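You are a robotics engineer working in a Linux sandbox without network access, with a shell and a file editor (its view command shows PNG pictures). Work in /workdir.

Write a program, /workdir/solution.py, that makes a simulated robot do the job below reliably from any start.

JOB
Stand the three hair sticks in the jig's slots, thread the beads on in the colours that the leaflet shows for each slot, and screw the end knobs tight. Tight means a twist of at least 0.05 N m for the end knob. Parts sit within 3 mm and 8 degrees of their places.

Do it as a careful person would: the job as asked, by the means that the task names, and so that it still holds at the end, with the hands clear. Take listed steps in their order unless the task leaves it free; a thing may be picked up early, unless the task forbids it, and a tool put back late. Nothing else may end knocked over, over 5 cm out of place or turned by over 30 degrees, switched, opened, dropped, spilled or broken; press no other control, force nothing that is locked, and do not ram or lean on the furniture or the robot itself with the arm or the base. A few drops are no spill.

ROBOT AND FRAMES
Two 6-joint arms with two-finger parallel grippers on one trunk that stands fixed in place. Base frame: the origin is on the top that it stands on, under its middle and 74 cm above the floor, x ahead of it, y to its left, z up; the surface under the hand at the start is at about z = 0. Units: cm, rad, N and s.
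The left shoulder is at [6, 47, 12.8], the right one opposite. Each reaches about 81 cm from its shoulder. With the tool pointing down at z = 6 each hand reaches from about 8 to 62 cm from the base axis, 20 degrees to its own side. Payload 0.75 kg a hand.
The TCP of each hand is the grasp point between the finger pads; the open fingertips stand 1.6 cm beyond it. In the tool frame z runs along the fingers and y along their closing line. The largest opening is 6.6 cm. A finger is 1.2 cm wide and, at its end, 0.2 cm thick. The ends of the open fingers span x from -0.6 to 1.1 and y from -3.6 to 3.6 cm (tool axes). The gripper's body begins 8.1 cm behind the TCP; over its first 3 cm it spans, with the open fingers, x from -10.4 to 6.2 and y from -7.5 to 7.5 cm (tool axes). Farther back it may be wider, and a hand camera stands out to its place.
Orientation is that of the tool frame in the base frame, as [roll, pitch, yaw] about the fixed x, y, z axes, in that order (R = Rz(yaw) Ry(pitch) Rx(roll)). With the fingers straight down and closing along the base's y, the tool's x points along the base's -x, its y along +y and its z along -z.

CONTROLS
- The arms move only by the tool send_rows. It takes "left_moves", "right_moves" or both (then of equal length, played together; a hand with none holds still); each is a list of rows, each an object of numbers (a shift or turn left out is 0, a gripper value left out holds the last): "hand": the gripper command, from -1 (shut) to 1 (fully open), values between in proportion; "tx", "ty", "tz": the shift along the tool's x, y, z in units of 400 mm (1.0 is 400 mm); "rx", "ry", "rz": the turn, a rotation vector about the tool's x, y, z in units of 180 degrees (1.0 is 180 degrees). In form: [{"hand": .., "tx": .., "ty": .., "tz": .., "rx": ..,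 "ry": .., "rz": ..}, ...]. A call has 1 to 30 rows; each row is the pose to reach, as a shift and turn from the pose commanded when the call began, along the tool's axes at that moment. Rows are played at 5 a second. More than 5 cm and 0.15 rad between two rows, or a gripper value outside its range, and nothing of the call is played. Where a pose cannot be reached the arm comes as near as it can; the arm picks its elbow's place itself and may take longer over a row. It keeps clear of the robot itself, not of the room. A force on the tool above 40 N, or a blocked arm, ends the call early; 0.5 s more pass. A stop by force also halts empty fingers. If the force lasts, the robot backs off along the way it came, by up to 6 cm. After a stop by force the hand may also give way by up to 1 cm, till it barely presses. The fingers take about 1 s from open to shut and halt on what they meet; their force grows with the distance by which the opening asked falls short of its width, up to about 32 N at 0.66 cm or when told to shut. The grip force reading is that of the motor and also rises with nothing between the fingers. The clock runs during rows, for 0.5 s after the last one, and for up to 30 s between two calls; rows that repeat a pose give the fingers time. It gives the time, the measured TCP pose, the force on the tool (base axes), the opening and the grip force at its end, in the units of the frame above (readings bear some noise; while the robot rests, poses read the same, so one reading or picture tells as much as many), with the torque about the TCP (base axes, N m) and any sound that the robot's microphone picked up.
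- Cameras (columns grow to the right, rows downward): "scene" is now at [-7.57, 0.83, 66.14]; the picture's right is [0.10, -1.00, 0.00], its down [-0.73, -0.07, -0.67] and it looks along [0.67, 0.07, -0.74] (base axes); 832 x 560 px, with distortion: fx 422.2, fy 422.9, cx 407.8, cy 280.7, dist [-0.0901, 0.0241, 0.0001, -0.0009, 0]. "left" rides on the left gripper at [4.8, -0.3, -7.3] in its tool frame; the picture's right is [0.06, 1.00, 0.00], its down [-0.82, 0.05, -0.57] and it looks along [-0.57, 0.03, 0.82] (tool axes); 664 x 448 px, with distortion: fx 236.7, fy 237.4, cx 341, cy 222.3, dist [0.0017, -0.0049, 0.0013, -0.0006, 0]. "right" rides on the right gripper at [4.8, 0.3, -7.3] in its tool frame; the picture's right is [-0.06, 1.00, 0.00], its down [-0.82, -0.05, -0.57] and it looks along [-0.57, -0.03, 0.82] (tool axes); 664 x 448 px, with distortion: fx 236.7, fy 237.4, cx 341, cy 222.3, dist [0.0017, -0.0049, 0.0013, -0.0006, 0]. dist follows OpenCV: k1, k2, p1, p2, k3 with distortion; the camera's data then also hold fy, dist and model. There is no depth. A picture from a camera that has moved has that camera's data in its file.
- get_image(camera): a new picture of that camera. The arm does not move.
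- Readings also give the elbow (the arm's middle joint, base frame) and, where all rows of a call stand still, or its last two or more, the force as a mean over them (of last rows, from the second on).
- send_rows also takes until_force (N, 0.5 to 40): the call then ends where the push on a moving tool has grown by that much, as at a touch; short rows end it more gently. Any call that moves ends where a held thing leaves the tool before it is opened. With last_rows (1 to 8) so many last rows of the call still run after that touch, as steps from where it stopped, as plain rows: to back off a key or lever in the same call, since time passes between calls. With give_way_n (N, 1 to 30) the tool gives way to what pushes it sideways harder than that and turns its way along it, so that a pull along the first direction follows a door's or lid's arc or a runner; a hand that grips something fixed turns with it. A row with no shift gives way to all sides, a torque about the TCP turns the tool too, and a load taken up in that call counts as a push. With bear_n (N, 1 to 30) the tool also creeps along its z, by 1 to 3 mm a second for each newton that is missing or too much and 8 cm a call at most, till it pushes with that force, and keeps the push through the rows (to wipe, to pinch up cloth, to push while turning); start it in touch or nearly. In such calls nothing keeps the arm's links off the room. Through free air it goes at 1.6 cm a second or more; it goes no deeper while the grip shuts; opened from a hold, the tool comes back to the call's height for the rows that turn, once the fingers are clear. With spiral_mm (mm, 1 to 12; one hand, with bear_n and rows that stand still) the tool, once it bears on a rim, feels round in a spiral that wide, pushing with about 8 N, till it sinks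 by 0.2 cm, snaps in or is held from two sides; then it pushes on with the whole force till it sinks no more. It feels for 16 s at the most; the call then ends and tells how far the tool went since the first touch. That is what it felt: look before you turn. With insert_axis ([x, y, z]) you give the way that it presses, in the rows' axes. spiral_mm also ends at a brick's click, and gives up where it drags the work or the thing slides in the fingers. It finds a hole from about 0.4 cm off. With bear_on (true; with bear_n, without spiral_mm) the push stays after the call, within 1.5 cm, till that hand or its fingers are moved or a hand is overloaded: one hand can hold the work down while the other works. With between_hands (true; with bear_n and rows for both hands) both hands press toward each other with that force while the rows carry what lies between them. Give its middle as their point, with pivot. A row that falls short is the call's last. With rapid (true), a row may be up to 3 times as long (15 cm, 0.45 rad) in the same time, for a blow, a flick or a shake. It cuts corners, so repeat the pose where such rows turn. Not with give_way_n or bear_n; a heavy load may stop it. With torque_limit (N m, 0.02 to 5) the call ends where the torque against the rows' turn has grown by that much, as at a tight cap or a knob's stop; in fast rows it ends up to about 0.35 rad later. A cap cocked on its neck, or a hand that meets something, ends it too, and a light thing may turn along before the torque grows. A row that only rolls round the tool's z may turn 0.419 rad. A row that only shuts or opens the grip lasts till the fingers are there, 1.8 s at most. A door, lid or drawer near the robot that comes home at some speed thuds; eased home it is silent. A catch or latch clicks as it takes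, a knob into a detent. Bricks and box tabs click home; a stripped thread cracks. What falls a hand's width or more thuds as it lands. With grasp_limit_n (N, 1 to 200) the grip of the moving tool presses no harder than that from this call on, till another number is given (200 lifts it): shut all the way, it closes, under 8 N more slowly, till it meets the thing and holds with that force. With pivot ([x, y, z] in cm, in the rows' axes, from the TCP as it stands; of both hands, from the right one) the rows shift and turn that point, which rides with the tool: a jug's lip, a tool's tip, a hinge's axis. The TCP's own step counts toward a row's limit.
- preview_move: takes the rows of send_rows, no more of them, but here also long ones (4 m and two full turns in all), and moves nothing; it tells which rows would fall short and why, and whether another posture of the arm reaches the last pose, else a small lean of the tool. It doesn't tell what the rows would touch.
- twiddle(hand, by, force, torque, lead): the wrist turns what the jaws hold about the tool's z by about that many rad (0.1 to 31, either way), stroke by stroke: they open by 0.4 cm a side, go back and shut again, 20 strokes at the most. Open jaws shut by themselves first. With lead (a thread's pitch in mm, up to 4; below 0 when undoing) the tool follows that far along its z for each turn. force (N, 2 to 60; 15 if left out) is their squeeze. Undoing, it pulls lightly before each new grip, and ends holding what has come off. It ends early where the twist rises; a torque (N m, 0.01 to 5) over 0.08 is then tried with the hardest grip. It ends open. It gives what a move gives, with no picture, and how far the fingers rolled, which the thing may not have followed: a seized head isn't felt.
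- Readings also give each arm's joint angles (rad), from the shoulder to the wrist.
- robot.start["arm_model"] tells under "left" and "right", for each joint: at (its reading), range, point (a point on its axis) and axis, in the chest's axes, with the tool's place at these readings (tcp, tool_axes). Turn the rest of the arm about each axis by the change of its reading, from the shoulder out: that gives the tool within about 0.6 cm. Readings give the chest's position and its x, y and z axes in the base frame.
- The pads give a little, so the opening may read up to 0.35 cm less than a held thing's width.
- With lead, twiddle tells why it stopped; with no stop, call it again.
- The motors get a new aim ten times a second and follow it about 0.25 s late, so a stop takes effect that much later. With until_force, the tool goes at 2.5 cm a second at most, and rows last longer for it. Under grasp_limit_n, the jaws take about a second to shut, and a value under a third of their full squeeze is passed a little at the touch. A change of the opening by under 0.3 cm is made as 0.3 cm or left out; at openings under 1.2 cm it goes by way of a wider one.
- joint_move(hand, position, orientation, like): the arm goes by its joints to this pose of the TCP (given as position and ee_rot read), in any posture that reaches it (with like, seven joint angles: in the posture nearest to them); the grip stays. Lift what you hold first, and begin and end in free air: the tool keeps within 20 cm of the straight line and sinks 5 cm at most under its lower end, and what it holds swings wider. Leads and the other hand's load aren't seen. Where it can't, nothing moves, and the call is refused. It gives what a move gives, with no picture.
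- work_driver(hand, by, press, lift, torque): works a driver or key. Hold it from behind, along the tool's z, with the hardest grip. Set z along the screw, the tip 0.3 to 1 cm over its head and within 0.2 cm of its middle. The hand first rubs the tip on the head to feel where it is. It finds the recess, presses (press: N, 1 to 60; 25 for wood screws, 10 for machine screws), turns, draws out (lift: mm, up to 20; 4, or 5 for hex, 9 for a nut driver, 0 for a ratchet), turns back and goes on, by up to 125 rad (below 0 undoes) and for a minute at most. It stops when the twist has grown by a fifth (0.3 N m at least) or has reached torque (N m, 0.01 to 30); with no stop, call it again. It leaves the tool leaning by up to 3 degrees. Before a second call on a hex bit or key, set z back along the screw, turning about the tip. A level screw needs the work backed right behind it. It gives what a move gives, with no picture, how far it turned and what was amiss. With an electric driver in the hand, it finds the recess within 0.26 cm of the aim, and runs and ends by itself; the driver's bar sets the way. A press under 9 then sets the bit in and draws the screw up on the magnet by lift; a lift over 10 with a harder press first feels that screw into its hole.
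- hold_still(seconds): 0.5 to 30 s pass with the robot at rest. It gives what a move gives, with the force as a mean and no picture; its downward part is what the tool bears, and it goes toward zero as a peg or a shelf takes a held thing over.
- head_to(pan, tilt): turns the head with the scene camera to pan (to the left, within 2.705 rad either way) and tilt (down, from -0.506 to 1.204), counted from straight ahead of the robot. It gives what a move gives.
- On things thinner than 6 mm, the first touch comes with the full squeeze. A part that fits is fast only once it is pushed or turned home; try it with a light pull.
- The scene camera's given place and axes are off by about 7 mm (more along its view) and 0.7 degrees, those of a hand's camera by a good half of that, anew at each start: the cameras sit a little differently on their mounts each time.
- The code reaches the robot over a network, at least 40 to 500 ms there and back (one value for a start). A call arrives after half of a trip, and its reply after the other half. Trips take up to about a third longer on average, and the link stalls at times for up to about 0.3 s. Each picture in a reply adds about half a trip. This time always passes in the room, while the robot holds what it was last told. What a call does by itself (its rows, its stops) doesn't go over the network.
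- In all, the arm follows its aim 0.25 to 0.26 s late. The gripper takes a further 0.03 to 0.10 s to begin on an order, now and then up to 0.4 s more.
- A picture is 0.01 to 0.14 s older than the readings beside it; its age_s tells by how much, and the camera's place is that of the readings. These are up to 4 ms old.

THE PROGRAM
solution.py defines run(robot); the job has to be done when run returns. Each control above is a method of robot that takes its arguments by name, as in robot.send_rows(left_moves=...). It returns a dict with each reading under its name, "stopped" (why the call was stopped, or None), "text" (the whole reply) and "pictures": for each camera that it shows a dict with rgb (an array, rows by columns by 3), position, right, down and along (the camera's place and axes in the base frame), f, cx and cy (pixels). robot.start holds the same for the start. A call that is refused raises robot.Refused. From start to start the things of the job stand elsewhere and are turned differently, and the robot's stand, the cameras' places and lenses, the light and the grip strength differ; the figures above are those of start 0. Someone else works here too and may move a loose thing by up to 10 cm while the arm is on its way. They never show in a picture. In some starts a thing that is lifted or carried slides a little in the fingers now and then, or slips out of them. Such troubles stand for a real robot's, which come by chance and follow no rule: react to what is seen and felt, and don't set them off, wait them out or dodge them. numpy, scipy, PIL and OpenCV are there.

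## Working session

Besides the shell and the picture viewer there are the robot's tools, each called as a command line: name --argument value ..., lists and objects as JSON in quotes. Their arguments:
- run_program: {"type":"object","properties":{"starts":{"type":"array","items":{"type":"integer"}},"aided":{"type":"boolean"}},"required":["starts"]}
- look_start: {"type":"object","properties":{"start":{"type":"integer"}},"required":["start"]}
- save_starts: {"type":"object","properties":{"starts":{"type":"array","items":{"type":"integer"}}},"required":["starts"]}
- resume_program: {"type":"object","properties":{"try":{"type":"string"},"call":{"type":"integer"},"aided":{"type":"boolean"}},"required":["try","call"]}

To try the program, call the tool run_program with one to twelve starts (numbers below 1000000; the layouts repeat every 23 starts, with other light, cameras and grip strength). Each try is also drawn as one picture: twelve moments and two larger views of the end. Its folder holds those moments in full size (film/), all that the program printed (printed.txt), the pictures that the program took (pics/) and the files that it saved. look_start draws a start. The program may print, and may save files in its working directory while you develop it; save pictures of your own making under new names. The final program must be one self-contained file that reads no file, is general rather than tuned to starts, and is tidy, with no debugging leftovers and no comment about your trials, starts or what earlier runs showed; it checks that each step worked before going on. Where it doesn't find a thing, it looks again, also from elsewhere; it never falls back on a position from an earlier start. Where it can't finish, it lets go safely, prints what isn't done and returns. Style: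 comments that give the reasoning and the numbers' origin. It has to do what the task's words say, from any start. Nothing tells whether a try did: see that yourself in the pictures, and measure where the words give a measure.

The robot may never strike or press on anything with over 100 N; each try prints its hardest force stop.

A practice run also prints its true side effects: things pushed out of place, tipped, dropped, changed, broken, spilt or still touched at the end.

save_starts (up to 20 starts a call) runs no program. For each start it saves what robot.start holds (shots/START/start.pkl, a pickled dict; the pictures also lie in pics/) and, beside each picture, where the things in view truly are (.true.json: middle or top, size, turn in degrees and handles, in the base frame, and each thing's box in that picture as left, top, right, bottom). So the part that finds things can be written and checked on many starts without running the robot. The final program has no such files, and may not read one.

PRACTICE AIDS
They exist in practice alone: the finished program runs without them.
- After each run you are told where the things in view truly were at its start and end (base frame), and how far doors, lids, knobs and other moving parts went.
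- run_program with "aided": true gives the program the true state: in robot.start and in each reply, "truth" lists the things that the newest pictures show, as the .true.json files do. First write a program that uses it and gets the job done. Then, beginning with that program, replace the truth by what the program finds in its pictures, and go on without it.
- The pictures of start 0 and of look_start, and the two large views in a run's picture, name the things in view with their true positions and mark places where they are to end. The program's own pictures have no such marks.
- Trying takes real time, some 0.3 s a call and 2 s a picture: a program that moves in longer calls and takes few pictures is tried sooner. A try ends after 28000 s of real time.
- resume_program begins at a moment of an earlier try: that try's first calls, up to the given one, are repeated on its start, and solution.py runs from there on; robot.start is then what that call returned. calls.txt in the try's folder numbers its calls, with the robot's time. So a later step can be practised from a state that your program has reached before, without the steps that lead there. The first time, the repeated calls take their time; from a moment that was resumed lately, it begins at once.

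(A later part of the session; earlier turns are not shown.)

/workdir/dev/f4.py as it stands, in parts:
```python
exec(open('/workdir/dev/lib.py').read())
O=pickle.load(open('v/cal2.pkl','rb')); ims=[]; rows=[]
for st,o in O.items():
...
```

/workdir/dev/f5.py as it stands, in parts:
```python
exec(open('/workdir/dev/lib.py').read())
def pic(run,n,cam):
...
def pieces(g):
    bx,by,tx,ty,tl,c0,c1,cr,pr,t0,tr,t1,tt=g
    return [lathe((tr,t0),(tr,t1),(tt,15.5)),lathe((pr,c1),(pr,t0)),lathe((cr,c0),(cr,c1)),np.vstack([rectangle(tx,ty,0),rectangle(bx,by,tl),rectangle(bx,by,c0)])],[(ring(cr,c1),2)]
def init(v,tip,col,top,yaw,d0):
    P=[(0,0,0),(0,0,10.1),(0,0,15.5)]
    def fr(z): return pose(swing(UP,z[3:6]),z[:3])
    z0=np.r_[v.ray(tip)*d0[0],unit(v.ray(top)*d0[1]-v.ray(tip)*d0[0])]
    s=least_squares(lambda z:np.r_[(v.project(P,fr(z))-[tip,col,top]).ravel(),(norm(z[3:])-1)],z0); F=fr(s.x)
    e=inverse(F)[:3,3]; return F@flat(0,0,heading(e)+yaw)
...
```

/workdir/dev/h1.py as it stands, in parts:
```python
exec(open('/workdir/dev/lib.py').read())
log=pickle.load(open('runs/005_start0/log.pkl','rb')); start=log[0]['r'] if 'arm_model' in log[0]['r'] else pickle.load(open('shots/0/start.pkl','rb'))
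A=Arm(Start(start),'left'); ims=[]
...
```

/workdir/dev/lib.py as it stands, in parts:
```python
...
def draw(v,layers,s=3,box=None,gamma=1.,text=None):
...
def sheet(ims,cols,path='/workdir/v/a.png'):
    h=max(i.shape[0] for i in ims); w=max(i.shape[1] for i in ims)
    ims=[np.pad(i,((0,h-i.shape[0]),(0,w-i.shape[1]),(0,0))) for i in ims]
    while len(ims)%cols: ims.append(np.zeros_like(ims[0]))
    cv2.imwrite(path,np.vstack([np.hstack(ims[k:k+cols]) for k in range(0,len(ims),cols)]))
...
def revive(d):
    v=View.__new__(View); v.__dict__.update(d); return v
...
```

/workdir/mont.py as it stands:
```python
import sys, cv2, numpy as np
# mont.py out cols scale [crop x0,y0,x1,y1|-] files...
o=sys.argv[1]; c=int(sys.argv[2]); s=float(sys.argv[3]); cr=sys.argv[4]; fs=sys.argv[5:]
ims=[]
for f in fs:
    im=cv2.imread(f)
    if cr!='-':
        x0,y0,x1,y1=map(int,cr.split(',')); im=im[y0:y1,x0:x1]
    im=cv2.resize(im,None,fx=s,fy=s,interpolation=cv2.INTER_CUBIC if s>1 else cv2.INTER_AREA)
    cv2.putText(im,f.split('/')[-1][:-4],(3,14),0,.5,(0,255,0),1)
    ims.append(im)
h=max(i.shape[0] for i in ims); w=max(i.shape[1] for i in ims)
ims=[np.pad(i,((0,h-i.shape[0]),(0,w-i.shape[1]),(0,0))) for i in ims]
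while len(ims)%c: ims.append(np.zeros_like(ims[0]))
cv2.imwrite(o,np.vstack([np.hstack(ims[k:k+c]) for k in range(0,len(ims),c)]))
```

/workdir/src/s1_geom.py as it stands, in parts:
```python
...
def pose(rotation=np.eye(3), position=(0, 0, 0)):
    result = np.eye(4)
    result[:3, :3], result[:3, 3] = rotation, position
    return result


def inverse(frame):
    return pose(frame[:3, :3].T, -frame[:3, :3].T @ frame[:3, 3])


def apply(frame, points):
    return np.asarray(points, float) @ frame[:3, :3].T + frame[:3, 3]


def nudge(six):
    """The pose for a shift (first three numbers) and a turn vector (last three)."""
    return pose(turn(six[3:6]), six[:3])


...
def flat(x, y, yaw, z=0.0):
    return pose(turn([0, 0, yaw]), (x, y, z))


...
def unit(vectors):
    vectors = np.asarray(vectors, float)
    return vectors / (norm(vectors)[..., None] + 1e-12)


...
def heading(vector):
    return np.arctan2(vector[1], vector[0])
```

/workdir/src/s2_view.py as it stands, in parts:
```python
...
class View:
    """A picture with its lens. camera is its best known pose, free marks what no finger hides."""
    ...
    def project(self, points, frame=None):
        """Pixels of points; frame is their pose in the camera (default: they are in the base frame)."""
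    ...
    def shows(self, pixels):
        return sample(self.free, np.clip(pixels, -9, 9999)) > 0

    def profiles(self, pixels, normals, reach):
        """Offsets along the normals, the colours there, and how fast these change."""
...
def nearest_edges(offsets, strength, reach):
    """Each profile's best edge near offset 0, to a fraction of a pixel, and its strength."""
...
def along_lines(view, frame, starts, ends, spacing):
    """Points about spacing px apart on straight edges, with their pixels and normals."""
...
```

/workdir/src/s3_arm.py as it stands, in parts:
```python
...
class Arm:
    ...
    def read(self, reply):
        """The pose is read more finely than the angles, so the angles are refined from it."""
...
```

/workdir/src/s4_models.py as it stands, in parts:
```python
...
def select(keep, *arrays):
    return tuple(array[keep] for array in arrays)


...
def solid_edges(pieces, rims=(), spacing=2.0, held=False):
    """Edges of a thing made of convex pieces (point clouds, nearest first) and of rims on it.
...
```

View /workdir/v/a.png

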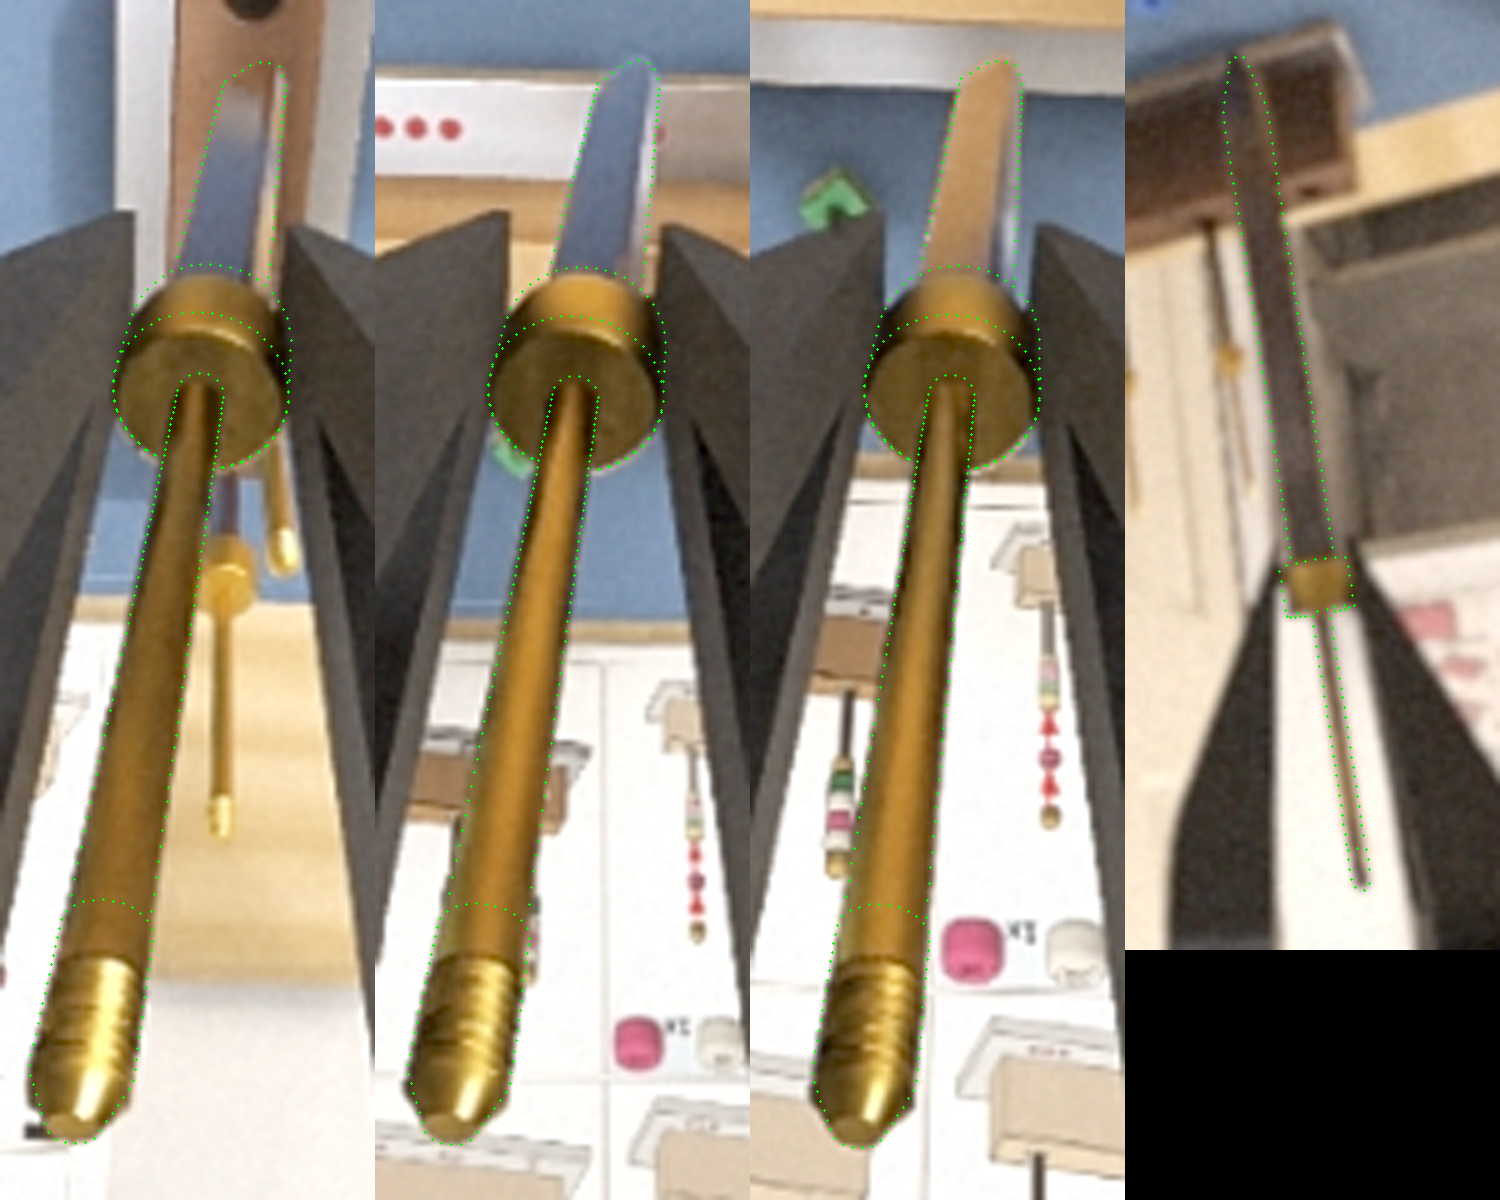

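```bash
cd /workdir; cat >> dev/lib.py <<'E'
def fit_geometry(make,g,S,free,spreads,reaches=(3,2,1.5,1.5),gs=.1):
    """S: list of [view, frame_in_cam]; make(g)->(pieces,rims)"""
    g=np.array(g,float); g0=g.copy()
    def dist(cloud,v,F,px):
        p=v.project(cloud,F); h=p[cv2.convexHull(np.float32(p),returnPoints=False).ravel()]
        o=unit((np.roll(h,-1,0)-h)[:,::-1]*[1,-1]); return (px@o.T-(h*o).sum(1)).max(1)
    def clouds(g): p,r=make(g); return p+[x[0] for x in r]
    for reach in reaches:
        M=[]
        for v,F in S:
            P,uv,n=solid_edges(*make(g),held=True)(v,F); o,c,s=v.profiles(uv,n,reach); off,s=nearest_edges(o,s,reach)
            lab=np.argmin([np.abs(dist(c,v,F,uv)) for c in clouds(g)],0); M.append((uv+off[:,None]*n,lab,s/np.hypot(s,15)))
        def res(z):
            g1=g.copy(); g1[free]=z[:len(free)]; C=clouds(g1); o=[(g1-g0)/gs]
            for i,((v,F),(px,lab,w)) in enumerate(zip(S,M)):
                x=z[len(free)+6*i:][:6]; o.append(x/(np.array(spreads[i])+1e-4)*.3); d=np.zeros(len(px))
                for k,c in enumerate(C):
                    if (lab==k).any(): d[lab==k]=dist(c,v,F@nudge(x),px[lab==k])
                o.append(d*w)
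            return np.concatenate(o)
        s=least_squares(res,np.r_[g[free],np.zeros(6*len(S))],loss='cauchy',f_scale=reach/4,x_scale='jac',max_nfev=15,diff_step=None)
        g[free]=s.x[:len(free)]
        for i in range(len(S)): S[i][1]=S[i][1]@nudge(s.x[len(free)+6*i:][:6])
        print(g.round(3).tolist(),np.median(np.abs(s.fun)).round(2))
    return g
def pic(run,n,cam):
    p=json.load(open(f'/workdir/runs/{run}/pics/{n:03d}_{cam}.json')); p['rgb']=cv2.imread(f'/workdir/runs/{run}/pics/{n:03d}_{cam}.png')[...,::-1].copy(); return View(p)
E
python mont.py v/b.png 4 3 280,100,400,400 runs/007_start1/pics/01{3,5,7,9}_left.png
cat > dev/f6.py <<'E'
exec(open('/workdir/dev/f5.py').read().split("if __name__")[0])
g=np.array([.15,.4,.06,.12,1.,9.3,10.25,.62,.17,14.9,.19,15.33,.09])
S=[]
for n in(15,52):
    v=pic('005_start0',n,'left'); S.append([v,init(v,(353.5,141.5),(340,209),(317,355),.4,(18,5))])
v=pic('005_start0',48,'right'); S.append([v,init(v,(331.5,70.5),(348.5,181),(357,237),0.,(25,20))])
for s in S: s[1]=Fit(solid_edges(*pieces(g),held=True),[(s[0],np.eye(4))],s[1],[.2,.2,.2,.02,.02,.3],(4,3,2,1.5),pivot=s[1]@pose(position=(0,0,10))).frame
g=fit_geometry(pieces,g,S,list(range(2,13)),[[1,1,1,.1,.1,.3]]*3,(3,3,2,1.5))
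print(dict(zip(names,g.round(3))))
sheet([draw(v,[solid_edges(*pieces(g),held=True)(v,F)[1]],5,(300,130,375,370) if i<2 else (310,60,385,250),.7) for i,(v,F) in enumerate(S)]+[cv2.imread('v/b.png')[:,360:]],4)
E
python dev/f6.py
```

```text
[0.15, 0.4, 0.035, 0.012, 1.015, 9.265, 10.263, 0.589, 0.183, 14.929, 0.191, 15.36, 0.081] 0.19
[0.15, 0.4, 0.041, 0.025, 1.004, 9.264, 10.274, 0.587, 0.183, 14.934, 0.191, 15.361, 0.081] 0.18
[0.15, 0.4, 0.04, 0.014, 1.001, 9.296, 10.306, 0.581, 0.182, 14.934, 0.189, 15.362, 0.081] 0.16
[0.15, 0.4, 0.047, 0.077, 1.0, 9.301, 10.31, 0.579, 0.181, 14.931, 0.188, 15.362, 0.078] 0.15
{'bx': np.float64(0.15), 'by': np.float64(0.4), 'tx': np.float64(0.047), 'ty': np.float64(0.077), 'tl': np.float64(1.0), 'c0': np.float64(9.301), 'c1': np.float64(10.31), 'cr': np.float64(0.579), 'pr': np.float64(0.181), 't0': np.float64(14.931), 'tr': np.float64(0.188), 't1': np.float64(15.362), 'tt': np.float64(0.078)}[ WARN:0@0.007] global loadsave.cpp:275 findDecoder imread_('runs/007_start1/pics/013_left.png'): can't open/read file: check file path/integrity
Traceback (most recent call last):
  File "/workdir/mont.py", line 8, in <module>
    x0,y0,x1,y1=map(int,cr.split(',')); im=im[y0:y1,x0:x1]
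                                           ~~^^^^^^^^^^^^^
TypeError: 'NoneType' object is not subscriptable
```

View /workdir/v/a.png

```text
read_image /workdir/v/a.png failed: ret.returncode=1, ret.stderr=b'convert: the picture is 5760x1200 pixels; each side may be at most 4096\n'
```

```bash
cd /workdir; ls runs/007_start1/pics/*left.png; python mont.py v/b.png 3 4 285,110,395,400 $(ls runs/007_start1/pics/*left.png | tail -3); python - <<'E'
import cv2,numpy as np
a=cv2.imread('/workdir/v/a.png'); b=cv2.imread('/workdir/v/b.png'); w=a.shape[1]//4
cv2.imwrite('/workdir/v/a.png',np.hstack([a[:1160,:375],a[:1160,w:w+375],b]))
E
```

```text
runs/007_start1/pics/000_left.png
runs/007_start1/pics/003_left.png
runs/007_start1/pics/008_left.png
runs/007_start1/pics/010_left.png
runs/007_start1/pics/015_left.png
runs/007_start1/pics/018_left.png
runs/007_start1/pics/020_left.png
runs/007_start1/pics/022_left.png
```

View /workdir/v/a.png

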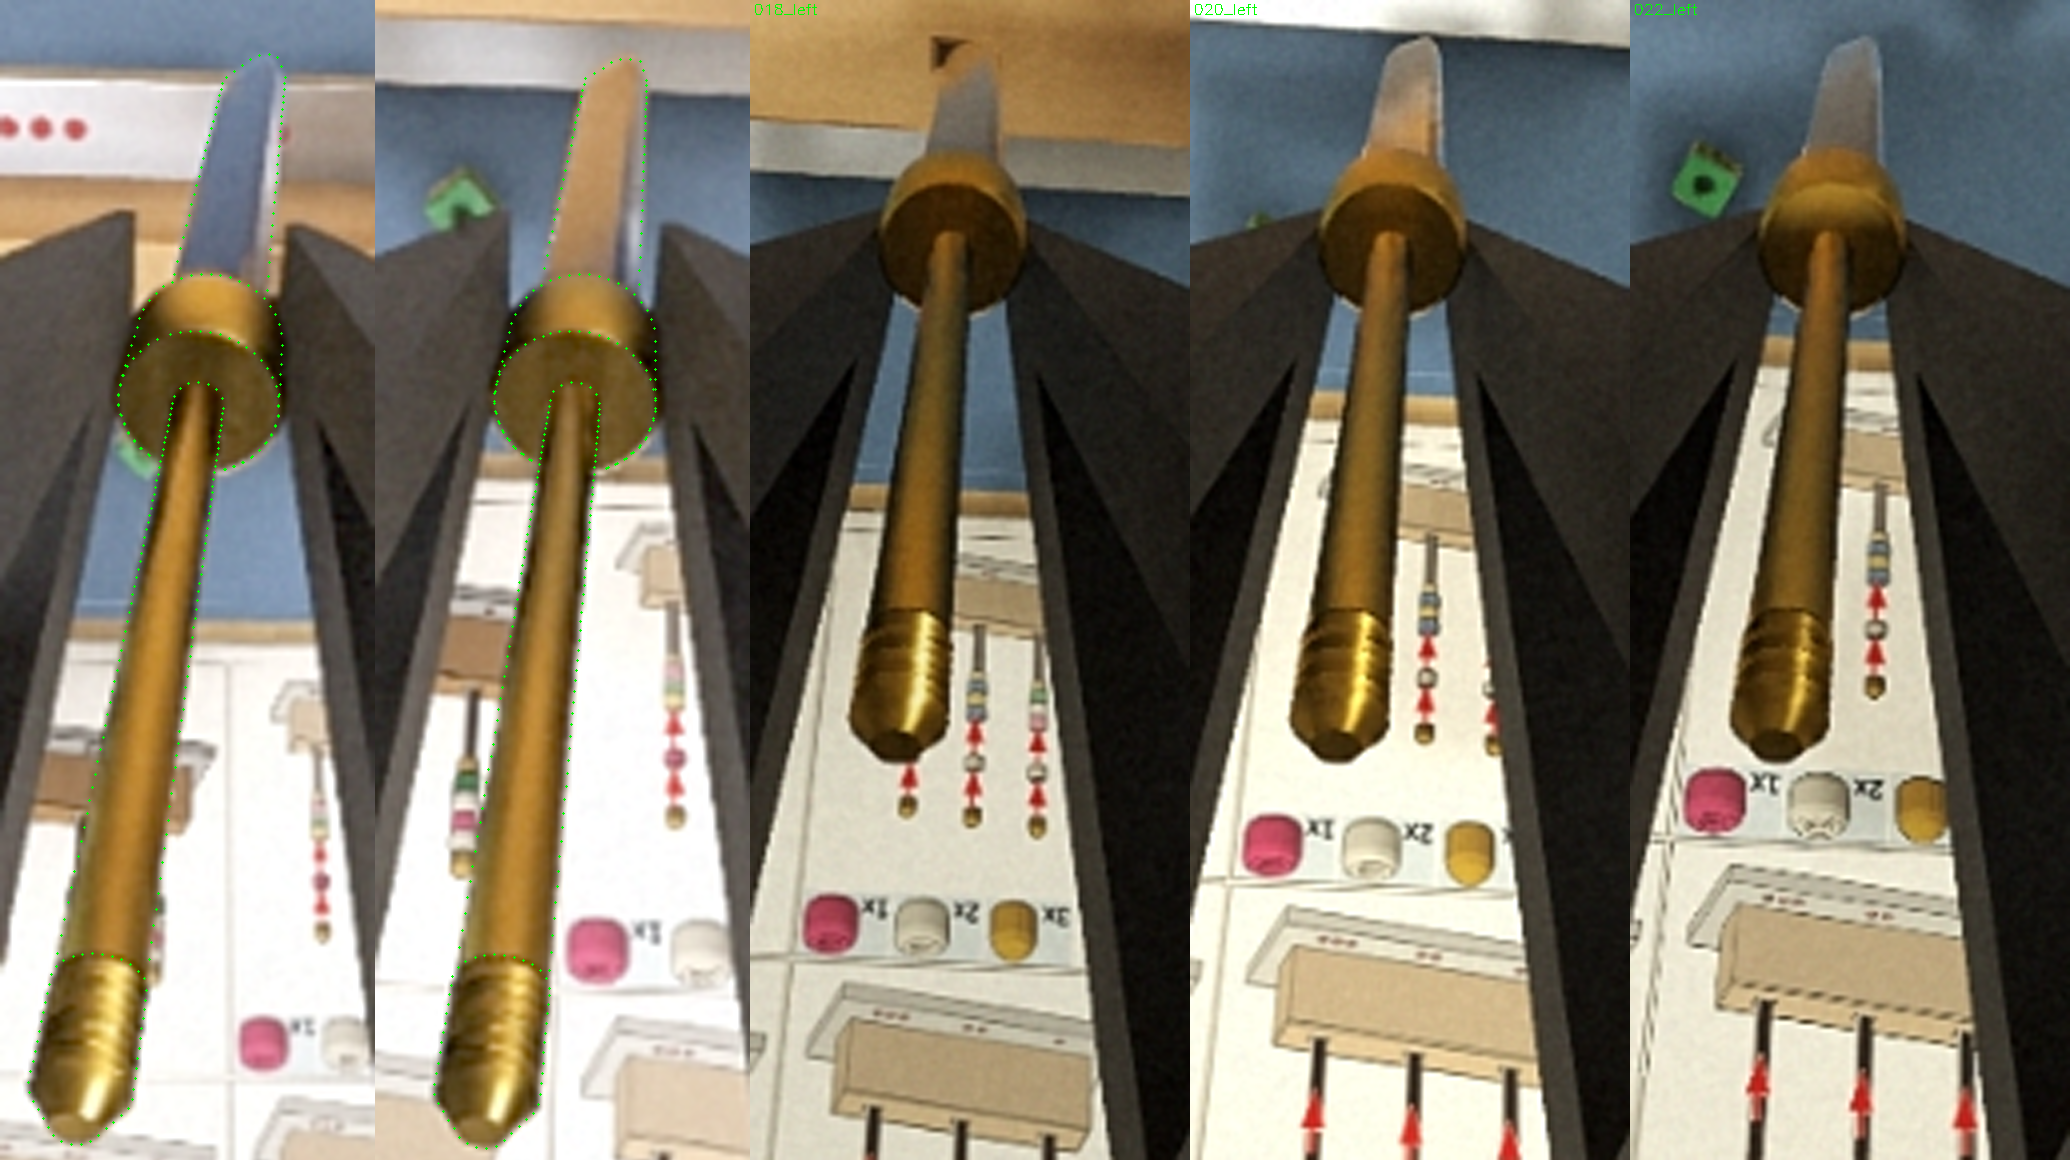

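```bash
cd /workdir; cat > dev/f7.py <<'E'
exec(open('/workdir/dev/lib.py').read())
v=View(pickle.load(open('shots/0/start.pkl','rb'))['pictures']['scene'])
def quad(W,H,lean): return np.array([(0,W/2,0),(0,-W/2,0),(H*np.sin(lean),-W/2,H*np.cos(lean)),(H*np.sin(lean),W/2,H*np.cos(lean))])
s=least_squares(lambda z:(v.project(apply(flat(*z[3:]),quad(*z[:3])))-[(261,277),(458,294),(474,143),(256,128)]).ravel(),[40,27,.2,50,17,0]); print(s.x,s.fun)
g=s.x[:3]
O=pickle.load(open('v/cal2.pkl','rb')); ims=[]
def paper(c):
    n=c.shape[1]; white=c.min(2); k=5
    return np.clip((np.roll(white,k,1)-np.roll(white,-k,1))/25,0,1)
for st,o in O.items():
    sv=revive(o['scene']); J=o['J']
    def edges(view,fr):
        q=quad(*g); p,u,n=along_lines(view,fr,np.roll(q,-1,0),q,4); return select(view.shows(u),p,u,n)
    out=[]
    for y in(0,-52):
        f=Fit(edges,[(sv,sv.camera)],J@flat(16,y,0),[2,3,0,0,0,.05],(30,12,5,3,2),paper); out.append(f); L=inverse(J)@f.frame
        print(st,round(f.support,2),L[:2,3],np.degrees(heading(L[:,0])).round(1),end=' | ')
    print()
    ims.append(draw(sv,[np.vstack([edges(sv,inverse(sv.camera)@f.frame)[1] for f in out])],1,(150,0,832,330)))
sheet(ims,2)
E
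python dev/f7.py
```

```text
[42.5  30.27  0.52 50.26 17.23 -0.03] [ 0.13 -1.02  0.2   1.   -0.18 -1.15 -0.08  1.19]
1 0.67 [16.91 -3.52] 0.3 | 1 0.69 [ 17.01 -55.12] 0.2 | 
2 0.49 [17.09 -0.56] -0.4 | 2 0.73 [ 16.85 -55.26] -0.1 | 
4 0.49 [14.22 -1.58] 1.2 | 4 0.84 [ 16.86 -55.2 ] -0.1 | 
7 1.0 [16.9   0.13] 0.0 | 7 0.7 [ 16.93 -55.08] -0.3 | 
9 0.49 [16.11  2.2 ] 1.7 | 9 0.66 [ 16.76 -54.63] -0.0 | 
10 0.87 [14.27  1.99] 3.3 | 10 1.0 [ 16.86 -55.01] -0.0 | 
11 0.48 [16.61  0.09] 1.6 | 11 0.5 [ 16.66 -54.55] 0.1 | 
```

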